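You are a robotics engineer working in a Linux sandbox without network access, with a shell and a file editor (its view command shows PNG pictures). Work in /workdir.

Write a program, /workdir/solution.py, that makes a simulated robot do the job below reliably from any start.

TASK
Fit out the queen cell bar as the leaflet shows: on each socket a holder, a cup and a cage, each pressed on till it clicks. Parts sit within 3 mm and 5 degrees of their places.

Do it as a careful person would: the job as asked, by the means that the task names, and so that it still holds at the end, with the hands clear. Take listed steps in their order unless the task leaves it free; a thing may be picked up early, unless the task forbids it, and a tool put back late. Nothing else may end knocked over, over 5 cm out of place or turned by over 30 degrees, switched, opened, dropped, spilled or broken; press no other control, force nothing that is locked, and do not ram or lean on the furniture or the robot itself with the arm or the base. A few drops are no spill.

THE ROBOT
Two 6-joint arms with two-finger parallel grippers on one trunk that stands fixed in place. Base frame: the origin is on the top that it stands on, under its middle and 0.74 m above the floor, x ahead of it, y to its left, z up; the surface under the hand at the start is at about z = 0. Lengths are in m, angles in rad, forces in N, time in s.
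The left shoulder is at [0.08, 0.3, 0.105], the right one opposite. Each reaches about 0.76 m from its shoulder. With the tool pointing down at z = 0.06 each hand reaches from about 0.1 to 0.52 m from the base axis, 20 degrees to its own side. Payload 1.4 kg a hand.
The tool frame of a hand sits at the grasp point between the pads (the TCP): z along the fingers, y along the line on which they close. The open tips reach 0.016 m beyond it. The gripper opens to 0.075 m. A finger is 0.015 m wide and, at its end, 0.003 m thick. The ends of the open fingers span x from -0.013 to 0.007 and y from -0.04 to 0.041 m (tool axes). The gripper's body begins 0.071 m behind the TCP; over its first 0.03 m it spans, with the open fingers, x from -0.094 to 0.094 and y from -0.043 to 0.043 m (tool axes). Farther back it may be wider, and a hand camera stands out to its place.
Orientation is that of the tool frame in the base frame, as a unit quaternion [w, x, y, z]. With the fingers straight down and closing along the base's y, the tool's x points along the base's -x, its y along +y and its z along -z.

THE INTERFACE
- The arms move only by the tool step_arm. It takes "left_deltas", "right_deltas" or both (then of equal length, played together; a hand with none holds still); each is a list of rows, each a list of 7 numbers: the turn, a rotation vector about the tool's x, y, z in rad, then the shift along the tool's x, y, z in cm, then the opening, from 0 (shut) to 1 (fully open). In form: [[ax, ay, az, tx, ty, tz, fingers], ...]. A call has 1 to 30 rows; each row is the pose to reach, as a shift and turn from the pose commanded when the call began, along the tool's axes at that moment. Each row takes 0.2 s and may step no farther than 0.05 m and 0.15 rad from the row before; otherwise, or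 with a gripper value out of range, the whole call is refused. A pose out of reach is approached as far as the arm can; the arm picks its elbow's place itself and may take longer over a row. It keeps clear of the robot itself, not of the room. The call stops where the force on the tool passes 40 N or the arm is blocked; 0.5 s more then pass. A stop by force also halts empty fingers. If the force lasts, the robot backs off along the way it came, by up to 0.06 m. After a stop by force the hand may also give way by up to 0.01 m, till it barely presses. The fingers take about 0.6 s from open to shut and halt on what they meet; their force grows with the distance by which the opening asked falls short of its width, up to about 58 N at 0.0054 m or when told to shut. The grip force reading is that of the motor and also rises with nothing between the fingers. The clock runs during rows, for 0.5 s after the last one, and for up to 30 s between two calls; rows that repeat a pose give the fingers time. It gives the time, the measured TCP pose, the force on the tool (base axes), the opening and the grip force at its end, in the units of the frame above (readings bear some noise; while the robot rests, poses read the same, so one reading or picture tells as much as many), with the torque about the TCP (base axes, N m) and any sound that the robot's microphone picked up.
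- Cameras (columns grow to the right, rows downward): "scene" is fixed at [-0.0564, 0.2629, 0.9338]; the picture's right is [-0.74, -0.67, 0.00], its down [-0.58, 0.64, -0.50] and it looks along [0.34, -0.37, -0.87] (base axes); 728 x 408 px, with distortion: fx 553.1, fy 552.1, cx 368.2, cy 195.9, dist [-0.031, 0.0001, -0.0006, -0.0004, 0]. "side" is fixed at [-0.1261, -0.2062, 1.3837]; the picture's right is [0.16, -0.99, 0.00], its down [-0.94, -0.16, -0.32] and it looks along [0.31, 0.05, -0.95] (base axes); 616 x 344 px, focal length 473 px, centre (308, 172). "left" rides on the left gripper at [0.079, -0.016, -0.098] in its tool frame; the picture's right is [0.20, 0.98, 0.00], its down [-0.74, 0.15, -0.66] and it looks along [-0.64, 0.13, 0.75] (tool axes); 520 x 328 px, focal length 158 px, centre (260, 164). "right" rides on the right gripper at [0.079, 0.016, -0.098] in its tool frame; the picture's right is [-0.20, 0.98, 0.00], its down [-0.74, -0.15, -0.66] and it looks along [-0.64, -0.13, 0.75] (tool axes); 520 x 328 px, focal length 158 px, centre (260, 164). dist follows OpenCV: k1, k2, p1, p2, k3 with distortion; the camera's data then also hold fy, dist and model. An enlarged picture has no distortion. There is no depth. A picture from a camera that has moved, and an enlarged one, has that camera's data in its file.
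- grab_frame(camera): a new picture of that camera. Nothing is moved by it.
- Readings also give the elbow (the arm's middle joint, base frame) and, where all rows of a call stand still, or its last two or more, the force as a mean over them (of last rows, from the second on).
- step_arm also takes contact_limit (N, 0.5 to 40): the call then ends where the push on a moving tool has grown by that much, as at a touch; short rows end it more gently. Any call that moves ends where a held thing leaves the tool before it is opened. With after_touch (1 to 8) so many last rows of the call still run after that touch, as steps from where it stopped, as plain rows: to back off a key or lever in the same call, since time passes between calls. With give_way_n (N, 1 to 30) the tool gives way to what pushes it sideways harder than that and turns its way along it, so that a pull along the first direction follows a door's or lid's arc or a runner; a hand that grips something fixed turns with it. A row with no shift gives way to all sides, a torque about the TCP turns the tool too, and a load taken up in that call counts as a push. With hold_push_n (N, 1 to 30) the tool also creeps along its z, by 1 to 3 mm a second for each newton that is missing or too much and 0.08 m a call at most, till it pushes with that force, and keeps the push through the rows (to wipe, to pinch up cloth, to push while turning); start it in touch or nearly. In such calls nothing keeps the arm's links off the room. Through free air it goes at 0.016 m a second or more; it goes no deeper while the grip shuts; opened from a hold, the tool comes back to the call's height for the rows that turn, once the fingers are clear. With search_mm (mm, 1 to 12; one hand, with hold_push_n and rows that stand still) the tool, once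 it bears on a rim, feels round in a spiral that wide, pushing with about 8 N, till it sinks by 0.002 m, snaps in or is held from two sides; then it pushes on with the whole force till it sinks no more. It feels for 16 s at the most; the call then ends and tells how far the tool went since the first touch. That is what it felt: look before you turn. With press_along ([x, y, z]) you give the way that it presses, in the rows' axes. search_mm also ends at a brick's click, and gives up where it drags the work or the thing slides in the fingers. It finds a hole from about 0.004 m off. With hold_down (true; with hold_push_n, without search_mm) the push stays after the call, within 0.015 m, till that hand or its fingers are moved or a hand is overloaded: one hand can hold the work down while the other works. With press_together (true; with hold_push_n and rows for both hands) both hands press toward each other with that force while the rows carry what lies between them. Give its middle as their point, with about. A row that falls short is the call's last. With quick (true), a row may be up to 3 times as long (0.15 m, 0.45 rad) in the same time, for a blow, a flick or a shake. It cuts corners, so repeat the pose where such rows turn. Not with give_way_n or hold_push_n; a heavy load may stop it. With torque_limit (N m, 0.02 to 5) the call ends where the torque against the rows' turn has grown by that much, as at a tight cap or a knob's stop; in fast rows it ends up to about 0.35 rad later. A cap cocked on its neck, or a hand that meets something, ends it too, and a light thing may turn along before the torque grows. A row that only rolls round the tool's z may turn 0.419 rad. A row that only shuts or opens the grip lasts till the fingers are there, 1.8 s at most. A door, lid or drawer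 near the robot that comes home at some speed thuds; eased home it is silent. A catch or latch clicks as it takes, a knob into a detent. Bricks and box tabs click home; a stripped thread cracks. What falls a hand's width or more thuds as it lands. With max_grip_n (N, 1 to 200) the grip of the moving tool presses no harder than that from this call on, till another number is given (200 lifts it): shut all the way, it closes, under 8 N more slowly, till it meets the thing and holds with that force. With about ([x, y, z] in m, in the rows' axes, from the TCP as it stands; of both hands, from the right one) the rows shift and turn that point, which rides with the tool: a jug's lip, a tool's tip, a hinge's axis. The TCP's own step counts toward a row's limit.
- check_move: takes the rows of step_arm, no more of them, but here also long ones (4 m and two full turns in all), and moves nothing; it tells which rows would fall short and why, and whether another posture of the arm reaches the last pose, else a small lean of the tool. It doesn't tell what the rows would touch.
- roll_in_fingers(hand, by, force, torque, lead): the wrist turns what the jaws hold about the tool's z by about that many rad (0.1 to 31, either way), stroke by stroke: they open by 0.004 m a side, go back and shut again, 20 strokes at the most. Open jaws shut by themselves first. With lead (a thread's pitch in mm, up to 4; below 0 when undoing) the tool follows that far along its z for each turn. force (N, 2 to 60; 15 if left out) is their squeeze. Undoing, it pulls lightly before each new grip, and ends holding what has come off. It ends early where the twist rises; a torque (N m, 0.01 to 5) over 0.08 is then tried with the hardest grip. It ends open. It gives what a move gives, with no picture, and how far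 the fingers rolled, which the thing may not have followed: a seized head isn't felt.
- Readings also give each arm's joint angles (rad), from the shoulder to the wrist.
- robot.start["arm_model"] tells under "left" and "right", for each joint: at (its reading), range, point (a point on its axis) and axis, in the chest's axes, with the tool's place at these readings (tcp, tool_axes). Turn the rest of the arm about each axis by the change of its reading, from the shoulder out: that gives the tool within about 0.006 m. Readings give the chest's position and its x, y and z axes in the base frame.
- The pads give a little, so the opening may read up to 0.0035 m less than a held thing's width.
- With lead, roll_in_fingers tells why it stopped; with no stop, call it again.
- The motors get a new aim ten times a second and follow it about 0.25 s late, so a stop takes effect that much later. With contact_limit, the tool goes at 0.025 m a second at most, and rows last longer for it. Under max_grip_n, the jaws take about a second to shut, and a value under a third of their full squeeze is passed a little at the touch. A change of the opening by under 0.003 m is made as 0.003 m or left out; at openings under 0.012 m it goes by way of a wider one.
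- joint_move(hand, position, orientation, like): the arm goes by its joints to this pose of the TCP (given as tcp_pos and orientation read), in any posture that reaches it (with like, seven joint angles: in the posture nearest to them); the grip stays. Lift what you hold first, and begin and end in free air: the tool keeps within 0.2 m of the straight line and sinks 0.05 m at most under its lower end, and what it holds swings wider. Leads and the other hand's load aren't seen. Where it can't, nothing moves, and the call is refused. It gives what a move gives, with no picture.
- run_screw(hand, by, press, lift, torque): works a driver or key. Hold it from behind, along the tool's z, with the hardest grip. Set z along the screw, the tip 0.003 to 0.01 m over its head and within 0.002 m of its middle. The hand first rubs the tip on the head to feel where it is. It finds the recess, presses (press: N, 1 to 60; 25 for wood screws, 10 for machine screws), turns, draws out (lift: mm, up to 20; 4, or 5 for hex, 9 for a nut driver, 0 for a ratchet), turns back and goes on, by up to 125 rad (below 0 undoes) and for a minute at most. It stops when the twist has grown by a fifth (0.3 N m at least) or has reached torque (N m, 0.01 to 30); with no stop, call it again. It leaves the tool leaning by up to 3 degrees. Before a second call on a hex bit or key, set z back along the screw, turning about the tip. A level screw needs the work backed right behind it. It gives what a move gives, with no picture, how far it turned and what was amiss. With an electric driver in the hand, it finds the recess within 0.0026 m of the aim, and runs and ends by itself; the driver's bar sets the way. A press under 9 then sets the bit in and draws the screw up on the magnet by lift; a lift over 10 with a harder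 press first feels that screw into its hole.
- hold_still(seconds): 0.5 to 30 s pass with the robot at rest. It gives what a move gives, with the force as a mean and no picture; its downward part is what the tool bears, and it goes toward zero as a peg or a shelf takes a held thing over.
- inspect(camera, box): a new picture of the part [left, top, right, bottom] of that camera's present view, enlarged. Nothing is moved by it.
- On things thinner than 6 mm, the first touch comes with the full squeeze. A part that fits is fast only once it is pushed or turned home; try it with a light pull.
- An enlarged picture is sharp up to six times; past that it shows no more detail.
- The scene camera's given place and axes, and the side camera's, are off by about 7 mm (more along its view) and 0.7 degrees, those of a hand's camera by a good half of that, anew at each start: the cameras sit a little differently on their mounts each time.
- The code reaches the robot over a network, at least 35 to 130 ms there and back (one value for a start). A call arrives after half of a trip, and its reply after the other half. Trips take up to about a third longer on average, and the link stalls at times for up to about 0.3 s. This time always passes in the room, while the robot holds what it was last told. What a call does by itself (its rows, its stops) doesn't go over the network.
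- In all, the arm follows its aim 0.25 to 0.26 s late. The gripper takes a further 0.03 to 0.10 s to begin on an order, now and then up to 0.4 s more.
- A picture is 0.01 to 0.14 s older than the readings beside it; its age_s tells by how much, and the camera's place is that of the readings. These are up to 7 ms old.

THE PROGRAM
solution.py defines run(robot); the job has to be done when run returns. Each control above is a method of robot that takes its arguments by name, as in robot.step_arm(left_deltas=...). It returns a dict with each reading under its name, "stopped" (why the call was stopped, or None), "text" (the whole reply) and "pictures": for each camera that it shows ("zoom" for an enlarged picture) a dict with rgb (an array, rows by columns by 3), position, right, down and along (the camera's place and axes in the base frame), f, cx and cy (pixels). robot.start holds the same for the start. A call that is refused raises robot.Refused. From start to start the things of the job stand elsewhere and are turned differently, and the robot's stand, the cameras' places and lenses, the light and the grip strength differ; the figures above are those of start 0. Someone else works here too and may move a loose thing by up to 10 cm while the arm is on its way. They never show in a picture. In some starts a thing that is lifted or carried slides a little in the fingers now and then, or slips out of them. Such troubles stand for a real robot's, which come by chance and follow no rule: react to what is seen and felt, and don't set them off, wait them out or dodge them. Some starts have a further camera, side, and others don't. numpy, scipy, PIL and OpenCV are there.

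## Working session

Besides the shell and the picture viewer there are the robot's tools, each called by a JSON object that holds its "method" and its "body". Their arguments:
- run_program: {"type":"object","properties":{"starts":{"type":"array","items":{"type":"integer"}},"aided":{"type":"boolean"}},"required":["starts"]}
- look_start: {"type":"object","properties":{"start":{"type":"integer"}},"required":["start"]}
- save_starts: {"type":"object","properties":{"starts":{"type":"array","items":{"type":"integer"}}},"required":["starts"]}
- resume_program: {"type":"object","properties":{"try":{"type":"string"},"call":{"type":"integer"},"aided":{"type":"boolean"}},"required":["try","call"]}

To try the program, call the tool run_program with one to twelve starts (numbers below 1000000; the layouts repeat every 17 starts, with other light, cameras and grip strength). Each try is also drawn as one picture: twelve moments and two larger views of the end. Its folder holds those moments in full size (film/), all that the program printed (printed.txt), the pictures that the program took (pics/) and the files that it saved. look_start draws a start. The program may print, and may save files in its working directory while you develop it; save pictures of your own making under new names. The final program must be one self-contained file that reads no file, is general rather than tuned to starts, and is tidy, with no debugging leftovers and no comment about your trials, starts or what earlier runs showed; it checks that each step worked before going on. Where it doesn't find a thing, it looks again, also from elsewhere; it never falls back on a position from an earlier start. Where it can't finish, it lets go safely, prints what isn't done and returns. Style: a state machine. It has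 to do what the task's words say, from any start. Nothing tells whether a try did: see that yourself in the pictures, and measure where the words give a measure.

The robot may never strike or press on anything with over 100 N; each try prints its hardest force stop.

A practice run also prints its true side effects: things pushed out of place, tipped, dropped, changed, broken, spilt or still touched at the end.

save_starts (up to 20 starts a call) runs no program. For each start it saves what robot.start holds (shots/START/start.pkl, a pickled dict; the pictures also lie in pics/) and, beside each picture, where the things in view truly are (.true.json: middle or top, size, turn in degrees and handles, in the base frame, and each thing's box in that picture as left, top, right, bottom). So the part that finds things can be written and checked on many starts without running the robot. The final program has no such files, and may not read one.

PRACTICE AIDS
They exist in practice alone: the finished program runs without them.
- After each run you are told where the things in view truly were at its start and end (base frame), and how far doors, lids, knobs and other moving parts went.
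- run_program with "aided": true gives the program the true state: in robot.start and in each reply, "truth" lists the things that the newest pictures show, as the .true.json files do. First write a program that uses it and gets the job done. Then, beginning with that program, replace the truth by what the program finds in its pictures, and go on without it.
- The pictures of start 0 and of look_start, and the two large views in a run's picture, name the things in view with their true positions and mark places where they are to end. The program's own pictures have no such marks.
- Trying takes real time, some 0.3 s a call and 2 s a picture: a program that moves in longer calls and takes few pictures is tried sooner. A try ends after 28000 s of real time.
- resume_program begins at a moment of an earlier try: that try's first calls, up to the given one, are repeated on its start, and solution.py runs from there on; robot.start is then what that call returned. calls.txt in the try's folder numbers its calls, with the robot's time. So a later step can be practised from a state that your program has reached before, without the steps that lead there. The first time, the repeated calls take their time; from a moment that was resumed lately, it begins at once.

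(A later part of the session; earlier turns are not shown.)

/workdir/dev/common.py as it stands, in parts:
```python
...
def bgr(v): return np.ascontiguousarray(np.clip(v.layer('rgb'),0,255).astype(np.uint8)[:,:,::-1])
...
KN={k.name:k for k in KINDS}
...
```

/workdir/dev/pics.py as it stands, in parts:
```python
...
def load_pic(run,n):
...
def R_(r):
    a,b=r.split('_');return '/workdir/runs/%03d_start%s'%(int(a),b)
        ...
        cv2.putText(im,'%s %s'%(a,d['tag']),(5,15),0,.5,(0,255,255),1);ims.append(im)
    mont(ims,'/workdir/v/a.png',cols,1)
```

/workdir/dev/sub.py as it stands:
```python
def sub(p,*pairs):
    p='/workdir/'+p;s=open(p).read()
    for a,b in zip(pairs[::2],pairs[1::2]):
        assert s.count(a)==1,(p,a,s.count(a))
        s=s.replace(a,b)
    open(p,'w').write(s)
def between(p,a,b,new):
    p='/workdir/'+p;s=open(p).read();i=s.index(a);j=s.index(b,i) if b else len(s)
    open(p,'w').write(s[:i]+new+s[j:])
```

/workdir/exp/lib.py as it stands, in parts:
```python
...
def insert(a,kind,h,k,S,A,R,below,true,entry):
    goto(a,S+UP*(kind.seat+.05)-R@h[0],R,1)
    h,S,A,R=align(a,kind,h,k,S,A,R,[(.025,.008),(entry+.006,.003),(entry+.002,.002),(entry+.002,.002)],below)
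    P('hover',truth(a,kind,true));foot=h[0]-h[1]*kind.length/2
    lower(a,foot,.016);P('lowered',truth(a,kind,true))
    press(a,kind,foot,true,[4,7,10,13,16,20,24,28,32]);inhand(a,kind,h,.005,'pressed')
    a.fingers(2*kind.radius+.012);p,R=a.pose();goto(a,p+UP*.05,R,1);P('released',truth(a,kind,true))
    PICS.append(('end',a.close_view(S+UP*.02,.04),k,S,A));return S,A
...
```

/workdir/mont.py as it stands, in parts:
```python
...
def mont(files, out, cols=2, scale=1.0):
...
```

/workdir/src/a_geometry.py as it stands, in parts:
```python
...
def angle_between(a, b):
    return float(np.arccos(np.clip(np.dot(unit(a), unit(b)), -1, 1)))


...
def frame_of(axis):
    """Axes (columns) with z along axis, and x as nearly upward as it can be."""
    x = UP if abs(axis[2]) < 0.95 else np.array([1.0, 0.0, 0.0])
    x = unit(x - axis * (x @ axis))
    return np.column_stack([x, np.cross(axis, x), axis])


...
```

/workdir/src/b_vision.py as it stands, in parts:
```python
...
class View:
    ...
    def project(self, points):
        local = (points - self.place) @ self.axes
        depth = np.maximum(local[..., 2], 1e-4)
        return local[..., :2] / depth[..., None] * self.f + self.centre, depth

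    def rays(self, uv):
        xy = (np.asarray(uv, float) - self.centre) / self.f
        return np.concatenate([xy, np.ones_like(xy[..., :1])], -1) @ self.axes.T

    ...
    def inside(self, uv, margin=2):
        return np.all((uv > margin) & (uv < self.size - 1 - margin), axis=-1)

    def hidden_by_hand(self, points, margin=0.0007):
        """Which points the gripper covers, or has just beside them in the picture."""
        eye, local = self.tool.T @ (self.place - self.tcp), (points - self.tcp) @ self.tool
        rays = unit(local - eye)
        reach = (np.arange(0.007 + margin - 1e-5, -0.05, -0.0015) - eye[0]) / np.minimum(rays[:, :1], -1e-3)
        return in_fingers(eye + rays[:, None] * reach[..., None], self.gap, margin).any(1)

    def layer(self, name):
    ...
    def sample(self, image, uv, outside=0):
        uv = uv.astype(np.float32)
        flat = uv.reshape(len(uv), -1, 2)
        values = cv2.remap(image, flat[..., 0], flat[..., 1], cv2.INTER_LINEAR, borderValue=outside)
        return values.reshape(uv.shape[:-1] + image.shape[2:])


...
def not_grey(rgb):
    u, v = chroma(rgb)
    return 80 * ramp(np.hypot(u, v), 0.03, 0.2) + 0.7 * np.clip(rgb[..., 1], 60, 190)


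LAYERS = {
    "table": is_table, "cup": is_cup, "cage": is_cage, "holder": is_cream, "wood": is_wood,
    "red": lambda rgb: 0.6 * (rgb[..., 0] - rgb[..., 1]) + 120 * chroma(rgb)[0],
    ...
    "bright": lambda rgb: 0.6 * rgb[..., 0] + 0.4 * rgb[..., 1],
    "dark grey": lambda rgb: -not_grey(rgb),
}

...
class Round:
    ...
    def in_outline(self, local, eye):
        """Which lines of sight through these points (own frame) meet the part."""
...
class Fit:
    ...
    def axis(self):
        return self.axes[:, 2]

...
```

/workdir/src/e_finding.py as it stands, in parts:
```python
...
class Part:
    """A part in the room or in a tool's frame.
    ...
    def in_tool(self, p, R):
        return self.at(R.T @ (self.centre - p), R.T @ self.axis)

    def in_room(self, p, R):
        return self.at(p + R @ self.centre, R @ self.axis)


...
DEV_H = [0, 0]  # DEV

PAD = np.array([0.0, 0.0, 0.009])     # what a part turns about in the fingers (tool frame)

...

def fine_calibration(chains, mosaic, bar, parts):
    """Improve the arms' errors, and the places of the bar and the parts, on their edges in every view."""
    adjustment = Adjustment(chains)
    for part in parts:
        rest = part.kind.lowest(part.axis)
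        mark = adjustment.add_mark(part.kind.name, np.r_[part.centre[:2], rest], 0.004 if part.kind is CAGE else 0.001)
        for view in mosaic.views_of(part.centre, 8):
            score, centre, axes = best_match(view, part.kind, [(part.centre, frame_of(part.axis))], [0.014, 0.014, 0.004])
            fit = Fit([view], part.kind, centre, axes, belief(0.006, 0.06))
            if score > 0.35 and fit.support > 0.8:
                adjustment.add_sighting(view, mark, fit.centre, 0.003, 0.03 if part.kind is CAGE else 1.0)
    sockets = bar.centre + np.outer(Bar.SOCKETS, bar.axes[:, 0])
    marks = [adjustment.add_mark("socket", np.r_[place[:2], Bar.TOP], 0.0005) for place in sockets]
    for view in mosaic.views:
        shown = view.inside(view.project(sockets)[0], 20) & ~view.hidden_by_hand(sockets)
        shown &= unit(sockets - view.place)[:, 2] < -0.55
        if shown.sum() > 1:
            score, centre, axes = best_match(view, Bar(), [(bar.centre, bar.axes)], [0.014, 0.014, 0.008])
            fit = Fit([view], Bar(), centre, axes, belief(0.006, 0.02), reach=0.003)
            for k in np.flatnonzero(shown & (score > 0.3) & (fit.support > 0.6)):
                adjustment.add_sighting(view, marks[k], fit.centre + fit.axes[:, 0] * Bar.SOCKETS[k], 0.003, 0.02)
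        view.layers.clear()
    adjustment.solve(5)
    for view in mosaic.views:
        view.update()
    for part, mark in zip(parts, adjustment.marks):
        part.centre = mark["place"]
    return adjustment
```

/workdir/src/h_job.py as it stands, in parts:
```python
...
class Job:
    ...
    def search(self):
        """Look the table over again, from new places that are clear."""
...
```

```bash
cd /workdir; for r in 012_start0 012_start1 012_start4 012_start7 013_start1 014_start7 015_start7 016_start1 016_start3; do echo $r $(grep -c 'PLAN cage' runs/$r/log.txt) $(grep -c '  held' runs/$r/log.txt) $(tail -n1 runs/$r/log.txt | cut -c1-100); done; sed -n '/PLAN cage/,$p' runs/012_start7/log.txt | sed -n 14,58p | sed 's/  */ /g' | cut -c1-170
```

```text
012_start0 0 204 END [1 0 0 0 0] {'survey': 1, 'choose': 14, 'approach': 12, 'grasp': 5, 'carry': 141, 'align': 126,
012_start1 0 51 END [1 1 1 1 0] {'survey': 1, 'choose': 49, 'approach': 36, 'grasp': 11, 'carry': 12, 'align': 5, 'p
012_start4 0 42 END [1 1 1 0 0] {'survey': 1, 'choose': 97, 'approach': 96, 'grasp': 7, 'carry': 6, 'align': 5, 'pre
012_start7 144 819 END [3 3 2 3 2] {'survey': 1, 'choose': 77, 'approach': 69, 'grasp': 49, 'carry': 141, 'align': 100,
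013_start1 0 0 right (300, -200, -30) 180 0 -10 every row is in reach ['stopped', 'text', 'every row is in reach',
014_start7
015_start7 12 35 END [2 2 2 2 2] {'survey': 1, 'choose': 55, 'approach': 46, 'grasp': 26, 'carry': 31, 'align': 14, '
016_start1
016_start3
 touch [ 0. -2.09 -2.11 -2.28] [-0.3, -1.4, 5.2]
[choose] call 2799 t 2289 cpu 221 mem 278 filled [2 2 2 2 2]
 PLAN cage [135.07 -1.08 33. ] [0. 0. 1.] r p[136. -1. 64.] b150 t-0 l0 g35 c0.0 sNone
[approach] call 2799 t 2289 cpu 221 mem 278 filled [2 2 2 2 2]
 seen #290 [133.46 -1.69 35.6 ] moved [-1.61 -0.62 2.6 ] turned 1 ev 0.73 was 0.42 face [ 1. 33.95 0.04] TRUE-est [ 2.18 -2.8 -2.6 ] tilt 0
[grasp] call 2805 t 2294 cpu 221 mem 278 filled [2 2 2 2 2]
 follow #291 sup 0.99 n 114 [132.92 -1.18 36.79] tool [ 0.87 -0.19 53.86] gamma -0.2 side 0.1 gap 34.4 TRUE-est [ 2.71 -3.32 -3.79] tilt 0
 follow #292 sup 0.99 n 115 [133.09 -1.32 36.34] tool [ 0.43 -0.11 31.56] gamma -0.8 side -0.3 gap 34.4 TRUE-est [ 2.55 -3.17 -3.34] tilt 0
 follow #293 sup 0.99 n 114 [133.2 -1.4 36.17] tool [ 0.29 -0.12 31.74] gamma -1.0 side -0.3 gap 34.4 TRUE-est [ 2.44 -3.09 -3.17] tilt 0
 grip True 0.0222 want [ 0.5 -0. 31.5] seen [-0.64 -0.32 31.95]
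 held #294 sup 0.97 n 79 [134. -2.76 78.48] tool [-0.79 0.15 32.27] gamma -1.1 side -0.3 gap 22.2 TRUE-est [ 1.64 -1.74 -2.48] tilt 1
[carry] call 2822 t 2309 cpu 222 mem 278 filled [2 2 2 2 2]
 PLAN cage [-0.79 0.15 32.27] [-0.02 -0.01 -1. ] r p[238. 56. 103.] b0 t1 l0 g35 c0.7 s4
 held #295 sup 0.95 n 79 [236. 52.88 100.62] tool [-0.84 0.13 32.34] gamma -0.8 side -0.3 gap 22.2 TRUE-est [ 1.64 -1.38 -1.62] tilt 1
[align] call 2831 t 2317 cpu 222 mem 278 filled [2 2 2 2 2]
 site #296 sup 1.00 n 125 [234.53 55.5 25.47] [0.64 0.93 0.13]
 held #297 sup 0.94 n 78 [234.82 54.73 87.47] tool [-0.7 0.09 32. ] gamma -0.9 side -0.3 gap 21.8 TRUE-est [-0.18 -0.23 -2.47] tilt 1
 site #298 sup 1.00 n 190 [235.9 54.92 26.31] [ 0.82 1.21 -0.2 ]
 >align cage miss [-1.45 -0.26 14.36] centre [-1.08 -0.19 14.36] tilt 1.1 cam [1. 0.] TRUE [-2. -0. 14.2] tilt 1
 held #299 sup 0.90 n 78 [234.57 54.98 80.87] tool [-0.68 0.09 32.01] gamma -0.9 side -0.3 gap 21.8 TRUE-est [ 1.07 -1.47 -2.87] tilt 1
 site #300 sup 1.00 n 198 [235.37 55.55 26.2 ] [ 0.82 1.06 -0.16]
 >align cage miss [-1.14 -0.71 7.86] centre [-0.89 -0.57 7.86] tilt 1.2 cam [1. 0.] TRUE [-1. -1. 7.2] tilt 1
 held #301 sup 0.94 n 78 [234.84 55.43 82.12] tool [-0.71 0.09 32.06] gamma -1.0 side -0.3 gap 21.8 TRUE-est [-0.2 0.08 -2.12] tilt 1
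 site #302 sup 1.00 n 184 [236.12 54.62 25.85] [ 0.64 1.18 -0.1 ]
 >align cage miss [-1.52 0.81 9.47] centre [-1.28 0.81 9.46] tilt 1.0 cam [ 1. -0.01] TRUE [-2. 1. 9.2] tilt 1
 held #303 sup 0.92 n 79 [235.3 55.11 81.59] tool [-0.79 0.08 32.19] gamma -1.1 side -0.3 gap 21.8 TRUE-est [ 0.34 -0.6 -1.59] tilt 0
 site #304 sup 1.00 n 199 [235.4 54.73 25.19] [ 0.62 1.39 -0.12]
 >align cage miss [-0.25 0.31 9.6 ] centre [-0.1 0.37 9.6 ] tilt 1.4 cam [ 1. -0.02] TRUE [-1. -0. 9.2] tilt 0
[press] call 2866 t 2343 cpu 223 mem 278 filled [2 2 2 2 2]
 NO touch [ 0. -0.79 -5.01 -8.46 -9.21]
 held #305 sup 0.85 n 79 [234.66 55.62 72.58] tool [-0.93 0.02 32.5 ] gamma -1.5 side -0.3 gap 21.8 TRUE-est [ 1.98 -1.12 -1.58] tilt 0
 site #306 sup 1.00 n 204 [234.96 55.81 25.59] [0.76 1.44 0.03]
 >touched cage miss [-0.14 -0.25 0.19] centre [-0.31 -0.18 0.19] tilt 1.9 cam [ 1. -0.01] TRUE [-0. -0. 0.2] tilt 0
 push 10 [-1.67 -0.44 -1.08] [0.6, 1.2, 9.8] 0
 push 15 [-2.1 -0.27 -1.66] [0.1, 2.6, 17.4] 0
 push 20 [-2.98 -1.52 -3.97] [1.2, 1.3, 20.5] 0
 push 25 [-3.58 -2.46 -9.06] [-0.6, 0.4, 22.7] 0
 push 30 [ -3.75 -2.94 -15.21] [0.5, 2.7, 28.3] 0
 held #307 sup 0.69 n 75 [231.14 52.36 60.78] tool [-0.8 0.12 28.24] gamma 0.7 side 0.1 gap 21.8 TRUE-est [5.5 1.15 9.22] tilt 0
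 site #308 sup 0.66 n 191 [232.52 52.6 20.13] [-0.51 -0.16 0.19]
 >stuck cage miss [-2.98 -0.7 -6.11] centre [-1.38 -0.25 -6.15] tilt 3.0 cam [ 1. -0.01] TRUE [-0. -1. -0.8] tilt 0
 held #309 sup 0.89 n 73 [232.84 56.01 97.98] tool [-0.83 0.11 25.66] gamma -1.2 side -0.3 gap 21.8 TRUE-est [ 2.8 -1.5 -0.98] tilt 0
[carry] call 2895 t 2368 cpu 224 mem 278 filled [2 2 2 2 2]
 PLAN cage [-0.83 0.11 25.66] [-0.02 -0.01 -1. ] r p[238. 56. 96.] b0 t1 l0 g35 c0.6 s4
 held #310 sup 0.93 n 72 [235.12 54.28 102.97] tool [-0.59 0.18 25.32] gamma -1.0 side -0.2 gap 21.8 TRUE-est [ 0.52 -0.78 -1.97] tilt 0grep: runs/014_start7/log.txt: No such file or directory
grep: runs/014_start7/log.txt: No such file or directory
tail: cannot open 'runs/014_start7/log.txt' for reading: No such file or directory
grep: runs/016_start1/log.txt: No such file or directory
grep: runs/016_start1/log.txt: No such file or directory
tail: cannot open 'runs/016_start1/log.txt' for reading: No such file or directory
grep: runs/016_start3/log.txt: No such file or directory
grep: runs/016_start3/log.txt: No such file or directory
tail: cannot open 'runs/016_start3/log.txt' for reading: No such file or directory
```

```bash
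cd /workdir/dev; cat > t43.py <<'EOF'
from pics import *
import re
def strokes(view):
    image = cv2.GaussianBlur(np.log(view.layer("rgb") + 20), (0, 0), 1.0)
    slope = cv2.Sobel(image, -1, 1, 0) + 1j * cv2.Sobel(image, -1, 0, 1)
    doubled = (slope ** 2).sum(-1)
    doubled /= np.abs(doubled) + C0
    return np.dstack([doubled.real, doubled.imag]).astype(np.float32)
C0=float(sys.argv[1]) if len(sys.argv)>1 else 0.01
def slip(before, now, held):
    part = held.in_room(before.tcp, before.tool)
    uv = np.mgrid[:before.size[1]:4, :before.size[0]:4][::-1].reshape(2, -1).T
    depth = before.project(part.centre)[1]
    points = before.place + before.rays(uv) * depth
    frame = frame_of(part.axis)
    shown = part.kind.in_outline((points - part.centre) @ frame/1.0, (before.place - part.centre) @ frame)
    mask = np.zeros(before.size[::-1], np.uint8)
    m=shown.reshape(82,130).astype(np.uint8); m=cv2.dilate(m,np.ones((3,3),np.uint8))
    k=np.flatnonzero(m.ravel()); m.ravel()[k[before.hidden_by_hand(points[k],0.0012)]]=0
    mask=cv2.resize(m,(520,328),interpolation=cv2.INTER_NEAREST)
    T = (strokes(before) * mask[..., None])
    N=cv2.copyMakeBorder(strokes(now),40,40,12,12,0)
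    S = cv2.matchTemplate(N, T, cv2.TM_CCORR)/ (T**2).sum()
    k=np.unravel_index(S.argmax(),S.shape)
    scale=before.f/depth/1e3
    d=(np.array(k)-[40,12])/scale
    far=np.hypot(*(np.mgrid[-40:41,-12:13]/scale))>0.8
    return d,S.max(),S[40,12],S[far].max()
def regrid(now,ref):
    s=ref.f/now.f
    M=np.array([[s,0,ref.centre[0]-s*now.centre[0]],[0,s,ref.centre[1]-s*now.centre[1]]])
    v=copy.copy(now);v.layers={};v.pixels=cv2.warpAffine(now.pixels,M,(520,328),flags=cv2.INTER_CUBIC,borderMode=cv2.BORDER_REPLICATE);return v
if __name__=='__main__':
  out=[]
  for r in sys.argv[2:]:
    run=R_(r);ref=None;state=''
    for l in open(run+'/log.txt'):
        if l[0]=='[': 
            state=l.split()[0]
            if state=='[press]': pressed=True
        if l.startswith('  follow'): fo=int(re.search(r'#(\d+)',l)[1])
        if l.startswith('  grip True'): ref='new';pressed=False;cnt=0
        if l.startswith('  held #') and ref is not None:
            n=int(re.search(r'#(\d+)',l)[1]);v,d=load_pic(run,n)
            if ref=='new':
                fv,fd=load_pic(run,fo);h=Part(fd['shape'],fd['centre'],fd['axes'][:,2]).in_tool(fv.tcp,fv.tool);h.centre[1]=0
                ref=(v,h,n);continue
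            cnt+=1
            if cnt>6: continue
            dd,best,zero,far=slip(ref[0],regrid(v,ref[0]),ref[1])
            g=np.degrees(np.arctan2(ref[1].axis[0],-ref[1].axis[2]))
            turned=np.degrees(angle_between(v.tool[2],ref[0].tool[2]))
            out.append((ref[1].kind.name,abs(g)<20,pressed,np.hypot(*dd),best,zero,far))
            if np.hypot(*dd)>0.45 or zero-far<0.1: print(r,ref[2],n,state,ref[1].kind.name,'g %.0f turned %.0f'%(g,turned),'pressed' if pressed else '',dd,'%.2f %.2f far %.2f'%(best,zero,far))
  for k in KN:
    for up in (1,0):
        o=np.array([x[3:] for x in out if x[0]==k and x[1]==up and not x[2]])
        if len(o): print(k,'upright' if up else 'tilted',len(o),'shift pct',np.percentile(o[:,0],[50,90,100]),'zero',np.percentile(o[:,2],[0,10,50]),'margin',np.percentile(o[:,2]-o[:,3],[0,10,50]))
EOF
python3 t43.py 0.01 17_0 17_1 17_4 17_7 15_7 2>&1 | tail -70
```

```text
17_4 246 256 [carry] cup g -0 turned 41  [0.14 0.  ] 0.54 0.52 far 0.48
17_4 246 258 [carry] cup g -0 turned 12  [0. 0.] 0.61 0.61 far 0.51
17_4 267 268 [carry] cup g 45 turned 83  [0. 0.] 0.64 0.64 far 0.55
17_4 275 277 [carry] cup g -0 turned 37  [-0.72 -0.14] 0.62 0.35 far 0.61
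17_4 275 279 [carry] cup g -0 turned 4  [-0.72 -0.14] 0.63 0.41 far 0.61
17_4 275 282 [carry] cup g -0 turned 4  [-0.72 -0.14] 0.58 0.38 far 0.56
17_4 275 283 [carry] cup g -0 turned 0  [-0.72  0.  ] 0.57 0.39 far 0.54
17_4 275 285 [carry] cup g -0 turned 1  [-0.72 -0.14] 0.57 0.31 far 0.55
17_4 275 287 [carry] cup g -0 turned 1  [-0.72 -0.14] 0.63 0.39 far 0.60
17_4 296 297 [carry] cup g 0 turned 8  [0. 0.] 0.63 0.63 far 0.54
17_4 296 299 [carry] cup g 0 turned 8  [0. 0.] 0.61 0.61 far 0.52
17_4 311 312 [carry] cup g -0 turned 10  [0.   0.14] 0.59 0.59 far 0.50
17_4 311 314 [carry] cup g -0 turned 40  [0.14 0.  ] 0.56 0.56 far 0.48
17_4 325 326 [carry] cup g -54 turned 78  [0.   0.14] 0.31 0.30 far 0.29
17_4 325 328 [carry] cup g -54 turned 46  [0.   0.14] 0.47 0.46 far 0.38
17_4 325 330 [carry] cup g -54 turned 79  [-0.14  0.14] 0.31 0.30 far 0.31
17_4 325 332 [carry] cup g -54 turned 48  [0.   0.29] 0.47 0.47 far 0.40
17_4 325 334 [carry] cup g -54 turned 79  [-0.14  0.29] 0.32 0.31 far 0.30
17_4 340 352 [carry] cup g 0 turned 6  [0.   0.15] 0.65 0.64 far 0.56
17_4 360 364 [carry] cup g 0 turned 1  [0.15 0.  ] 0.79 0.76 far 0.70
17_4 360 370 [align] cup g 0 turned 4  [0.15 0.  ] 0.78 0.76 far 0.67
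17_4 360 372 [align] cup g 0 turned 4  [0.15 0.  ] 0.80 0.78 far 0.69
17_4 412 413 [carry] cup g 0 turned 12  [-0.72  0.  ] 0.75 0.53 far 0.72
17_4 412 415 [carry] cup g 0 turned 28  [-0.87  0.  ] 0.84 0.57 far 0.84
17_4 412 417 [carry] cup g 0 turned 15  [-0.72  0.  ] 0.78 0.49 far 0.77
17_4 412 420 [align] cup g 0 turned 17  [-0.87  0.14] 0.74 0.45 far 0.74
17_4 412 422 [align] cup g 0 turned 17  [-0.72 -0.14] 0.69 0.39 far 0.69
17_4 412 426 [withdraw] cup g 0 turned 16 pressed [-5.77 -0.72] 0.35 0.21 far 0.35
17_4 438 440 [carry] cup g -0 turned 45  [0.   0.15] 0.86 0.85 far 0.76
17_4 453 455 [carry] cup g -0 turned 44  [-0.59  0.59] 0.55 0.44 far 0.55
17_4 462 466 [carry] cup g -1 turned 6  [0. 0.] 0.72 0.72 far 0.64
17_4 462 468 [carry] cup g -1 turned 38  [0.   0.29] 0.79 0.77 far 0.71
17_4 478 482 [carry] cup g -0 turned 38  [ 0.   -0.15] 0.64 0.63 far 0.54
17_4 489 490 [carry] cup g 0 turned 1  [0.   0.14] 0.57 0.57 far 0.49
17_4 489 491 [carry] cup g 0 turned 10  [0.   0.29] 0.59 0.58 far 0.54
17_4 489 493 [carry] cup g 0 turned 30  [0. 0.] 0.53 0.53 far 0.45
17_4 507 511 [carry] cup g -0 turned 1  [0. 0.] 0.52 0.52 far 0.45
17_4 520 521 [carry] cup g -0 turned 0  [0. 0.] 0.56 0.56 far 0.48
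17_4 520 523 [carry] cup g -0 turned 38  [ 0.   -0.29] 0.60 0.59 far 0.50
17_4 520 525 [carry] cup g -0 turned 3  [0. 0.] 0.54 0.54 far 0.47
17_4 520 528 [align] cup g -0 turned 3  [0.   0.14] 0.48 0.47 far 0.41
17_4 520 531 [align] cup g -0 turned 4  [0. 0.] 0.51 0.51 far 0.47
17_4 520 534 [align] cup g -0 turned 3  [0.   0.14] 0.53 0.52 far 0.49
17_4 551 552 [carry] cup g 90 turned 1  [0. 0.] 0.62 0.62 far 0.54
17_4 565 566 [carry] cup g -52 turned 82  [-0.29  1.73] 0.19 0.18 far 0.19
17_4 565 568 [carry] cup g -52 turned 43  [ 0.   -0.43] 0.54 0.50 far 0.50
17_4 565 570 [carry] cup g -52 turned 82  [ 0.   -0.14] 0.20 0.20 far 0.17
17_4 565 572 [carry] cup g -52 turned 41  [ 0.   -0.29] 0.52 0.51 far 0.46
17_4 565 574 [carry] cup g -52 turned 82  [-0.14 -0.29] 0.20 0.19 far 0.18
17_4 580 584 [carry] cup g -0 turned 0  [ 0.14 -0.14] 0.51 0.50 far 0.42
17_4 596 598 [carry] cup g -0 turned 38  [ 0.   -0.14] 0.63 0.63 far 0.56
17_4 596 600 [carry] cup g -0 turned 4  [-0.86  0.  ] 0.58 0.39 far 0.58
17_4 596 602 [align] cup g -0 turned 4  [-0.86  0.14] 0.58 0.38 far 0.58
17_4 596 605 [align] cup g -0 turned 4  [-0.86 -0.14] 0.58 0.35 far 0.58
17_4 596 610 [withdraw] cup g -0 turned 3 pressed [ 2.16 -0.14] 0.56 -0.01 far 0.56
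17_4 596 612 [carry] cup g -0 turned 38 pressed [ 2.02 -0.43] 0.58 0.11 far 0.58
17_7 97 100 [carry] cup g 1 turned 37  [0.   0.15] 0.68 0.67 far 0.60
17_7 107 117 [align] cup g 0 turned 30  [0.15 0.15] 0.68 0.68 far 0.59
17_7 143 144 [carry] cup g -51 turned 82  [5.84 1.46] 0.20 0.14 far 0.20
17_7 143 148 [carry] cup g -51 turned 82  [5.84 1.61] 0.20 0.14 far 0.20
17_7 143 152 [carry] cup g -51 turned 82  [0.   1.75] 0.18 0.13 far 0.18
17_7 143 154 [carry] cup g -51 turned 82  [0.   1.75] 0.19 0.13 far 0.19
17_7 160 167 [carry] cup g -0 turned 30  [0.   0.15] 0.51 0.51 far 0.41
17_7 430 431 [carry] cup g 45 turned 80  [ 0.   -0.15] 0.64 0.64 far 0.54
holder upright 94 shift pct [0.   0.19 0.48] zero [0.34 0.47 0.54] margin [-0.08  0.13  0.2 ]
holder tilted 1 shift pct [0.17 0.17 0.17] zero [0.45 0.45 0.45] margin [0.06 0.06 0.06]
cup upright 313 shift pct [0.14 0.73 2.86] zero [0.01 0.41 0.6 ] margin [-0.48 -0.17  0.1 ]
cup tilted 76 shift pct [0.15 0.82 6.06] zero [0.09 0.2  0.61] margin [-0.19 -0.01  0.12]
cage upright 3 shift pct [0. 0. 0.] zero [0.72 0.72 0.72] margin [0.23 0.23 0.23]
cage tilted 3 shift pct [0. 0. 0.] zero [0.6  0.62 0.69] margin [0.11 0.13 0.21]
```

```bash
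cd /workdir/dev; python3 t43.py 0.01 17_0 17_1 17_4 17_7 15_7 2>&1 | awk '{gsub(/\[ +/,"[")} {print}' | python3 -c "
import sys,re
seen=set()
for l in sys.stdin:
    m=re.search(r'\[([-\d. ]+)\] \d',l)
    if m and 'pressed' not in l and abs(float(m[1].split()[0]))>0.45:
        k=tuple(l.split()[:2])
        if k not in seen: print(l.rstrip()); seen.add(k)
"; cat > t44.py <<'EOF'
from pics import *
import importlib
sys.argv=sys.argv[:1]+['0.01']+sys.argv[1:]
from t43 import regrid
ims=[];run=None
for a in sys.argv[2:]:
    if '_' in a: run=R_(a);continue
    i,j=map(int,a.split(','));v,_=load_pic(run,i);w,_=load_pic(run,j);w=regrid(w,v)
    A,B=[np.clip(bgr(x)[50:290,160:360]*1.6,0,255).astype(np.uint8) for x in (v,w)]
    im=np.hstack([A,B]);im=cv2.resize(im,None,fx=1.3,fy=1.3);im[::26,::4]=255
    cv2.putText(im,a,(5,15),0,.5,(0,255,255),1);ims.append(im)
mont(ims,'/workdir/v/a.png',3,1)
EOF
python3 t44.py 17_4 275,277 412,413 596,598 596,600 453,455 489,490
```

```text
17_0 279 283 [carry] cup g -0 turned 1  [2.65 0.7 ] 0.44 0.04 far 0.44
17_0 410 413 [carry] cup g -52 turned 31  [-0.83  0.  ] 0.47 0.32 far 0.47
17_0 521 528 [carry] cup g -0 turned 38  [-2.68 -0.99] 0.49 0.03 far 0.49
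17_0 551 559 [carry] cup g -0 turned 4  [-0.56  0.28] 0.45 0.32 far 0.43
17_1 89 92 [align] holder g 0 turned 1  [-0.46 -0.15] 0.54 0.34 far 0.42
17_1 226 233 [carry] cup g -0 turned 1  [-1.17  0.  ] 0.63 0.41 far 0.63
17_1 286 290 [carry] cup g 0 turned 3  [-1.17  0.  ] 0.61 0.27 far 0.61
17_1 366 368 [carry] cup g -0 turned 37  [-2.35  0.  ] 0.44 0.19 far 0.44
17_1 379 383 [carry] cup g -0 turned 26  [-0.73  0.  ] 0.58 0.42 far 0.57
17_4 275 277 [carry] cup g -0 turned 37  [-0.72 -0.14] 0.62 0.35 far 0.61
17_4 412 413 [carry] cup g 0 turned 12  [-0.72  0.  ] 0.75 0.53 far 0.72
17_4 453 455 [carry] cup g -0 turned 44  [-0.59  0.59] 0.55 0.44 far 0.55
17_4 596 600 [carry] cup g -0 turned 4  [-0.86  0.  ] 0.58 0.39 far 0.58
17_7 143 144 [carry] cup g -51 turned 82  [5.84 1.46] 0.20 0.14 far 0.20
```

View /workdir/v/a.png

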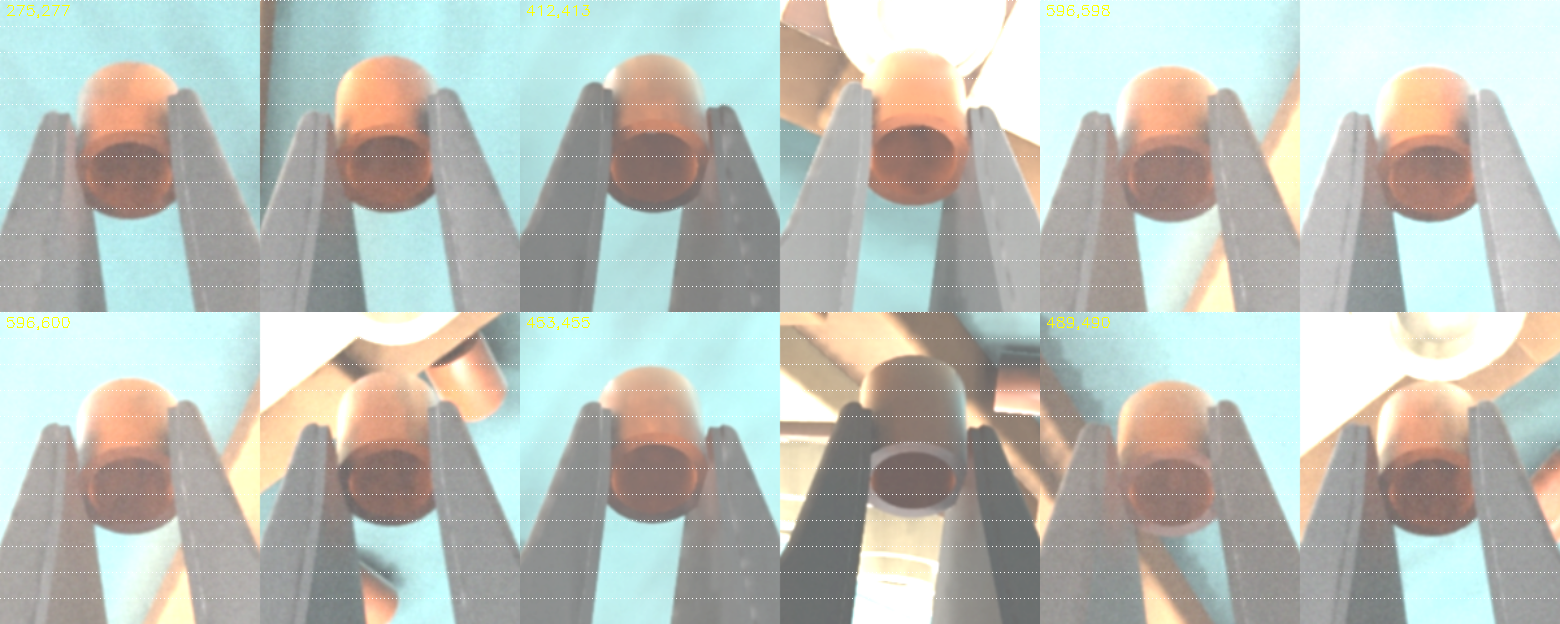

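```bash
cd /workdir; cp -r src src_bak2; python3 - <<'EOF'
import sys; sys.path.insert(0,'dev')
from sub import *
between('src/e_finding.py','PAD = np.array(','def fine_calibration(','''def slide_between(before, now, held):
    """How far a held part has slid along its axis from one view to another; None if it looks otherwise."""
    part, reach = held.in_room(before.tcp, before.tool), held.kind.length / 2 + 1.6 * held.kind.radius
    grid = np.mgrid[-reach:reach:0.0003, -held.kind.radius:held.kind.radius:0.0005].reshape(2, -1).T
    points, frame = part.centre + grid @ [part.axis, before.tool[:, 1]], frame_of(part.axis)
    shown = held.kind.in_outline((points - part.centre) @ frame / 1.06, (before.place - part.centre) @ frame / 1.06)
    points = points[shown & before.inside(before.project(points)[0]) & ~before.hidden_by_hand(points, 0.0012)]
    pattern = before.sample(before.layer("strokes"), before.project(points)[0])
    slides = np.arange(-0.006, 0.0101, 0.0002)
    moved = now.tcp + ((points - before.tcp) @ before.tool + slides[:, None, None] * held.axis) @ now.tool.T
    likeness = (now.sample(now.layer("strokes"), now.project(moved)[0]) * pattern).sum((1, 2)) / (pattern ** 2).sum()
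    best = np.argmax(likeness - 5 * np.abs(slides))
    DEV_H[:] = [likeness[best], likeness[np.abs(slides - slides[best]) > 0.0015].max(), slides[best] * 1e3]  # DEV
    return slides[best] if likeness[best] > 0.3 else None


''')
sub('src/b_vision.py','''LAYERS = {
''','''def strokes(rgb):
    """The way that edges run, whichever side of them is the brighter."""
    logs = cv2.GaussianBlur(np.log(rgb + 20), (0, 0), 1.0)
    doubled = ((cv2.Sobel(logs, -1, 1, 0) + 1j * cv2.Sobel(logs, -1, 0, 1)) ** 2).sum(-1)
    return np.dstack([doubled.real, doubled.imag]) / (np.abs(doubled)[..., None] + 0.01)


LAYERS = {
''','''    "dark grey": lambda rgb: -not_grey(rgb),
''','''    "dark grey": lambda rgb: -not_grey(rgb), "strokes": strokes,
''')
EOF
cat dev/sub.py; cd dev; cat > t45.py <<'EOF'
from pics import *
import re
out=[]
for r in sys.argv[1:]:
    run=R_(r);ref=None;state=''
    for l in open(run+'/log.txt'):
        if l[0]=='[': 
            state=l.split()[0]
            if state=='[press]': pressed=True
        if l.startswith('  follow'): fo=int(re.search(r'#(\d+)',l)[1])
        if l.startswith('  grip True'): ref='new';pressed=False;cnt=0;last=None
        if l.startswith('  held #') and ref is not None:
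            n=int(re.search(r'#(\d+)',l)[1]);v,d=load_pic(run,n)
            z=(v.tool.T@(d['centre']-v.tcp))[2]
            if ref=='new':
                fv,fd=load_pic(run,fo);h=Part(fd['shape'],fd['centre'],fd['axes'][:,2]).in_tool(fv.tcp,fv.tool);h.centre[1]=0
                ref=(v,h,n,z) if abs(h.axis[2])>.94 else None;continue
            cnt+=1
            if cnt>40 or np.degrees(angle_between(v.tool[2],ref[0].tool[2]))>12: continue
            t=time.time();s=slide_between(ref[0],v,ref[1]);t=time.time()-t
            b,sec,sl=DEV_H
            out.append((ref[1].kind.name,pressed,abs(sl),b,b-sec,t))
            if (abs(sl)>0.5 or s is None) and (last is None or abs(sl-last)>.5): print(r,ref[2],n,state,ref[1].kind.name,'pressed' if pressed else '','slide %.1f like %.2f second %.2f'%(sl,b,sec),'model %.1f'%((ref[3]-z)*1e3), re.search(r'sup \S+',l)[0])
            last=sl
for k in KN:
  for p in (0,1):
    o=np.array([x[2:] for x in out if x[0]==k and x[1]==p])
    if len(o): print(k,p,len(o),'slide pct',np.percentile(o[:,0],[50,90,100]),'like',np.percentile(o[:,1],[0,10,50]),'margin',np.percentile(o[:,2],[0,10,50]),'t',o[:,3].mean())
EOF
python3 t45.py 17_0 17_1 17_4 17_7 12_7 2>&1 | tail -90 | cut -c1-150
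```

```text
def sub(p,*pairs):
    p='/workdir/'+p;s=open(p).read()
    for a,b in zip(pairs[::2],pairs[1::2]):
        assert s.count(a)==1,(p,a,s.count(a))
        s=s.replace(a,b)
    open(p,'w').write(s)
def between(p,a,b,new):
    p='/workdir/'+p;s=open(p).read();i=s.index(a);j=s.index(b,i) if b else len(s)
    open(p,'w').write(s[:i]+new+s[j:])
17_0 279 283 [carry] cup  slide 5.2 like 0.35 second 0.27 model -2.1 sup 0.03
17_0 279 287 [carry] cup  slide 4.4 like 0.37 second 0.32 model -1.8 sup 0.24
17_0 365 384 [withdraw] cup pressed slide -3.0 like 0.16 second 0.17 model -13.3 sup 0.24
17_0 365 386 [carry] cup pressed slide 0.2 like 0.19 second 0.18 model -13.6 sup 0.24
17_0 365 390 [carry] cup pressed slide 10.0 like 0.25 second 0.19 model -14.0 sup 0.31
17_0 551 559 [carry] cup  slide -1.0 like 0.47 second 0.31 model -11.3 sup 0.35
17_1 89 92 [align] holder  slide -0.8 like 0.55 second 0.26 model -1.1 sup 0.47
17_1 111 123 [withdraw] cup pressed slide 2.8 like 0.69 second 0.50 model -6.0 sup 0.32
17_1 226 233 [carry] cup  slide -1.8 like 0.69 second 0.43 model -0.8 sup 0.32
17_1 258 262 [carry] cup  slide -0.6 like 0.66 second 0.30 model -7.0 sup 0.43
17_1 286 290 [carry] cup  slide -2.0 like 0.63 second 0.45 model -0.6 sup 0.52
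17_1 366 370 [carry] cup  slide -3.6 like 0.38 second 0.27 model -7.7 sup 0.30
17_1 379 385 [carry] cup  slide -1.4 like 0.60 second 0.40 model -2.9 sup 0.18
17_1 550 575 [carry] cup  slide 1.6 like 0.44 second 0.36 model 0.5 sup 0.43
17_4 198 220 [carry] cup pressed slide -1.4 like 0.54 second 0.41 model -0.9 sup 0.15
17_4 275 279 [carry] cup  slide -1.2 like 0.67 second 0.41 model -9.4 sup 0.38
17_4 360 395 [withdraw] cup pressed slide 2.6 like 0.63 second 0.59 model -6.1 sup 0.57
17_4 412 413 [carry] cup  slide -1.4 like 0.76 second 0.50 model -2.0 sup 0.34
17_4 596 600 [carry] cup  slide -1.4 like 0.60 second 0.42 model -11.8 sup 0.46
17_4 596 610 [withdraw] cup pressed slide 3.4 like 0.58 second 0.34 model -9.5 sup 0.16
12_7 22 30 [press] holder pressed slide -1.2 like 0.40 second 0.37 model -0.4 sup 0.57
12_7 165 170 [align] cup  slide 0.8 like 0.78 second 0.52 model 2.8 sup 1.00
12_7 165 180 [press] cup pressed slide 2.4 like 0.62 second 0.33 model 5.7 sup 0.79
12_7 237 247 [press] cup pressed slide 0.8 like 0.59 second 0.40 model 0.6 sup 0.41
12_7 294 307 [press] cage pressed slide 7.2 like 0.62 second 0.49 model 4.0 sup 0.69
12_7 294 324 [press] cage pressed slide 2.0 like 0.42 second 0.42 model 6.5 sup 0.96
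12_7 362 377 [press] cage pressed slide 7.0 like 0.60 second 0.50 model 4.1 sup 0.67
12_7 436 451 [press] cage pressed slide 5.6 like 0.29 second 0.25 model 4.4 sup 0.96
12_7 502 517 [press] cage pressed slide 6.2 like 0.59 second 0.47 model -0.3 sup 0.67
12_7 564 596 [press] cage pressed slide 5.8 like 0.29 second 0.26 model 5.7 sup 0.96
12_7 700 711 [carry] cage pressed slide 9.0 like 0.45 second 0.42 model 9.9 sup 0.97
12_7 700 726 [press] cage pressed slide 4.2 like 0.40 second 0.43 model 10.1 sup 1.00
12_7 700 728 [press] cage pressed slide 9.0 like 0.42 second 0.40 model 10.4 sup 0.99
12_7 700 729 [carry] cage pressed slide 4.2 like 0.39 second 0.41 model 10.5 sup 1.00
12_7 700 751 [carry] cage pressed slide 8.2 like 0.38 second 0.37 model 11.0 sup 0.99
12_7 700 753 [align] cage pressed slide 4.6 like 0.36 second 0.38 model 10.8 sup 1.00
12_7 767 780 [press] cage pressed slide 8.2 like 0.71 second 0.58 model 4.4 sup 0.72
12_7 823 883 [press] cage pressed slide 1.2 like 0.55 second 0.50 model 2.5 sup 0.85
12_7 891 900 [press] cage pressed slide 7.6 like 0.51 second 0.48 model 5.7 sup 0.82
12_7 891 902 [press] cage pressed slide 7.0 like 0.50 second 0.48 model 3.1 sup 0.71
12_7 891 905 [align] cage pressed slide -1.6 like 0.44 second 0.47 model 6.5 sup 0.71
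12_7 891 907 [align] cage pressed slide 7.8 like 0.51 second 0.46 model 6.1 sup 0.71
12_7 891 919 [press] cage pressed slide 6.8 like 0.45 second 0.45 model 5.0 sup 0.65
12_7 891 920 [carry] cage pressed slide -1.4 like 0.47 second 0.50 model 6.6 sup 1.00
12_7 891 933 [carry] cage pressed slide 3.8 like 0.51 second 0.52 model 6.3 sup 1.00
12_7 891 935 [align] cage pressed slide -1.4 like 0.50 second 0.51 model 6.3 sup 1.00
12_7 891 946 [carry] cage pressed slide 3.6 like 0.50 second 0.50 model 6.7 sup 0.96
12_7 951 1003 [press] cage pressed slide 0.8 like 0.53 second 0.50 model 1.8 sup 0.74
12_7 1011 1022 [press] cage pressed slide 7.0 like 0.70 second 0.60 model 5.1 sup 0.86
12_7 1067 1106 [press] cage pressed slide 0.6 like 0.62 second 0.52 model 1.0 sup 0.82
12_7 1193 1208 [press] cage pressed slide 8.2 like 0.66 second 0.55 model 6.1 sup 0.65
12_7 1273 1284 [press] cage pressed slide 8.0 like 0.62 second 0.51 model 6.6 sup 0.68
12_7 1399 1436 [press] cage pressed slide 6.2 like 0.56 second 0.45 model 5.7 sup 0.89
12_7 1461 1470 [press] cage pressed slide 6.6 like 0.70 second 0.57 model 5.8 sup 0.82
12_7 1521 1534 [press] cage pressed slide 2.0 like 0.40 second 0.43 model 4.4 sup 0.78
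12_7 1521 1537 [carry] cage pressed slide 8.6 like 0.44 second 0.41 model 5.4 sup 1.00
12_7 1521 1560 [press] cage pressed slide 8.4 like 0.38 second 0.37 model 6.1 sup 0.94
12_7 1521 1565 [align] cage pressed slide 9.6 like 0.38 second 0.37 model 6.1 sup 1.00
12_7 1521 1567 [align] cage pressed slide 9.0 like 0.39 second 0.36 model 6.3 sup 0.99
12_7 1521 1569 [press] cage pressed slide 8.4 like 0.37 second 0.36 model 6.0 sup 0.99
12_7 1521 1574 [carry] cage pressed slide 2.4 like 0.28 second 0.31 model 6.1 sup 1.00
12_7 1579 1594 [press] cage pressed slide -1.2 like 0.41 second 0.44 model 7.5 sup 0.83
12_7 1579 1596 [press] cage pressed slide 9.2 like 0.45 second 0.44 model 5.9 sup 1.00
12_7 1579 1597 [carry] cage pressed slide 7.8 like 0.43 second 0.41 model 6.6 sup 0.89
12_7 1579 1599 [align] cage pressed slide 2.4 like 0.38 second 0.41 model 6.9 sup 0.98
12_7 1579 1603 [press] cage pressed slide 7.4 like 0.40 second 0.40 model 6.6 sup 0.99
12_7 1619 1628 [press] cage pressed slide 7.0 like 0.68 second 0.58 model 5.2 sup 0.77
12_7 1654 1667 [press] cage pressed slide -0.6 like 0.08 second 0.08 model 4.4 sup 0.59
12_7 1654 1678 [press] cage pressed slide -0.0 like 0.06 second 0.04 model 12.1 sup 0.97
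12_7 1654 1681 [carry] cage pressed slide 3.8 like 0.03 second 0.04 model 12.6 sup 1.00
12_7 1654 1683 [align] cage pressed slide -0.8 like 0.04 second 0.05 model 12.8 sup 1.00
12_7 1654 1685 [align] cage pressed slide -0.0 like 0.05 second 0.05 model 12.7 sup 0.99
12_7 1654 1689 [press] cage pressed slide 3.4 like 0.06 second 0.06 model 12.5 sup 0.96
12_7 1654 1691 [press] cage pressed slide 0.4 like 0.05 second 0.06 model 12.7 sup 0.96
holder 0 114 slide pct [0.  0.  0.8] like [0.4  0.47 0.55] margin [0.17 0.23 0.29] t 0.09266989063798335
holder 1 19 slide pct [0.   0.56 1.4 ] like [0.36 0.38 0.51] margin [0.03 0.08 0.23] t 0.08873770111485531
cup 0 201 slide pct [0.  1.4 5.2] like [0.33 0.52 0.67] margin [0.04 0.17 0.25] t 0.03756687771621628
cup 1 27 slide pct [ 0.4   3.16 10.  ] like [0.16 0.28 0.63] margin [-0.01  0.05  0.17] t 0.03380879649409541
cage 0 111 slide pct [0.  0.2 0.2] like [0.61 0.65 0.74] margin [0.08 0.13 0.14] t 0.17879446132763013
cage 1 577 slide pct [5.4 8.2 9.6] like [0.02 0.33 0.6 ] margin [-0.03 -0.    0.1 ] t 0.16898521393589172
```

```bash
cd /workdir; python3 - <<'EOF'
import re,glob,numpy as np
np.set_printoptions(precision=1,suppress=True,linewidth=200)
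D=[]
for f in sorted(glob.glob('runs/017_start*/log.txt')):
    L=open(f).read().splitlines()
    for i,l in enumerate(L):
        if l.startswith('  touch') and L[i-1].startswith('  follow') and L[i+1].startswith('  follow'):
            z=lambda s:float(re.search(r'\[(.*?)\]',s)[1].split()[2]); s=lambda x:re.search(r'sup (\S+)',x)[1]
            D.append(z(L[i+1])-z(L[i-1]))
            if abs(D[-1])>2: print(f[9:15],L[i-1].split()[1],'%.1f'%D[-1],s(L[i-1]),s(L[i+1]),l, re.search(r'gamma \S+',L[i-1])[0])
        if 'NO touch' in l and L[i-1].startswith('  follow'): print(f,l)
print(np.sort(D))
EOF
grep -n -B8 -A3 'passed its limit' runs/017_start7/log.txt | cut -c1-190 | sed 's/  */ /g'; grep -h '  touch\|NO touch' -B1 runs/017_start*/log.txt | grep -A1 'set_down' | grep touch | sed 's/  */ /g' | awk '{print NF, $0}' | sort -n | awk '{c[$1]++} END{for(k in c) print k-6,c[k]}'
```

```text
start1 #518 -2.2 0.85 0.83   touch [ 0.   -3.97 -4.69 -7.44 -6.57] [0.4, -2.0, 6.4] gamma -106.4
start4 #151 -2.1 0.94 1.00   touch [ 0.   -2.95 -5.   -6.5  -7.76 -7.76] [-0.5, 2.1, 6.3] gamma 48.2
start4 #317 7.9 0.98 0.44   touch [ 0.   -0.02 -0.52 -0.91] [-0.6, -2.0, 11.9] gamma -51.5
start4 #444 -2.1 0.98 0.99   touch [ 0.   -1.83 -4.29 -7.32 -7.57 -7.81] [1.7, 0.9, 8.1] gamma 46.4
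start4 #554 -2.2 0.98 0.58   touch [ 0.   -4.29 -6.67 -7.36 -7.75] [1.1, -3.7, 11.4] gamma 45.9
start4 #616 4.3 0.99 0.57   touch [ 0.   -1.47 -1.78 -2.22] [0.7, -0.6, 7.3] gamma -50.9
[-2.2 -2.2 -2.1 -2.1 -1.8 -1.8 -1.8 -1.6 -1.5 -1.4 -1.4 -1.3 -1.1 -1.  -1.  -0.8 -0.7 -0.7 -0.7 -0.7 -0.6 -0.6 -0.6 -0.6 -0.6 -0.5 -0.5 -0.5 -0.5 -0.5 -0.5 -0.4 -0.3 -0.2 -0.2 -0.1  0.   0.6  0.7
  1.9  4.3  7.9]
745- SLID [-2.86 -0.51 5.26] 50.4634
746-[carry] call 2129 t 1708 cpu 115 mem 280 filled [1 1 1 1 1]
747- PLAN cup [ 2.65 -0.54 14.53] [ 0.09 -0.03 -1. ] l p[242. 280. 59.] b180 t-5 l0 g24 c0.2 s0
748- held #288 sup 0.20 n 61 [237.21 278.89 73.42] tool [ 2.57 -1.19 14.96] gamma 5.0 side -1.6 gap 10.7 TRUE-est [-0.71 -0.54 -3.42] tilt 4
749- held2 #289 sup 0.56 n 50 [234.29 279.96 80.26] tool [ 6.09 -0.14 8.4 ] gamma -46.7 side -1.4 gap 10.7 TRUE-est [ 2.21 -1.62 -10.26] tilt 4
750- SLID [ 3.43 0.4 -6.13] 51.6769
751-[carry] call 2136 t 1713 cpu 115 mem 280 filled [1 1 1 1 1]
752- PLAN cup [ 6.09 -0.14 8.4 ] [-0.73 -0.02 -0.69] l p[166. 109. 18.] b90 t44 l0 g24 c3.3 sNone
753: * joint_move stopped (left hand): the force on the tool passed its limit at 40 N (the readings are from after the stop); the commanded pose is now the measured one
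754-[recover] call 2140 t 1716 cpu 116 mem 280 filled [1 1 1 1 1]
755-[carry] call 2146 t 1722 cpu 116 mem 280 filled [1 1 1 1 1]
756- PLAN cup [ 6.09 -0.14 8.4 ] [-0.73 -0.02 -0.69] l p[305. 305. 18.] b120 t44 l0 g24 c3.3 sNone
3 12
4 53
5 24
6 16
7 10
```

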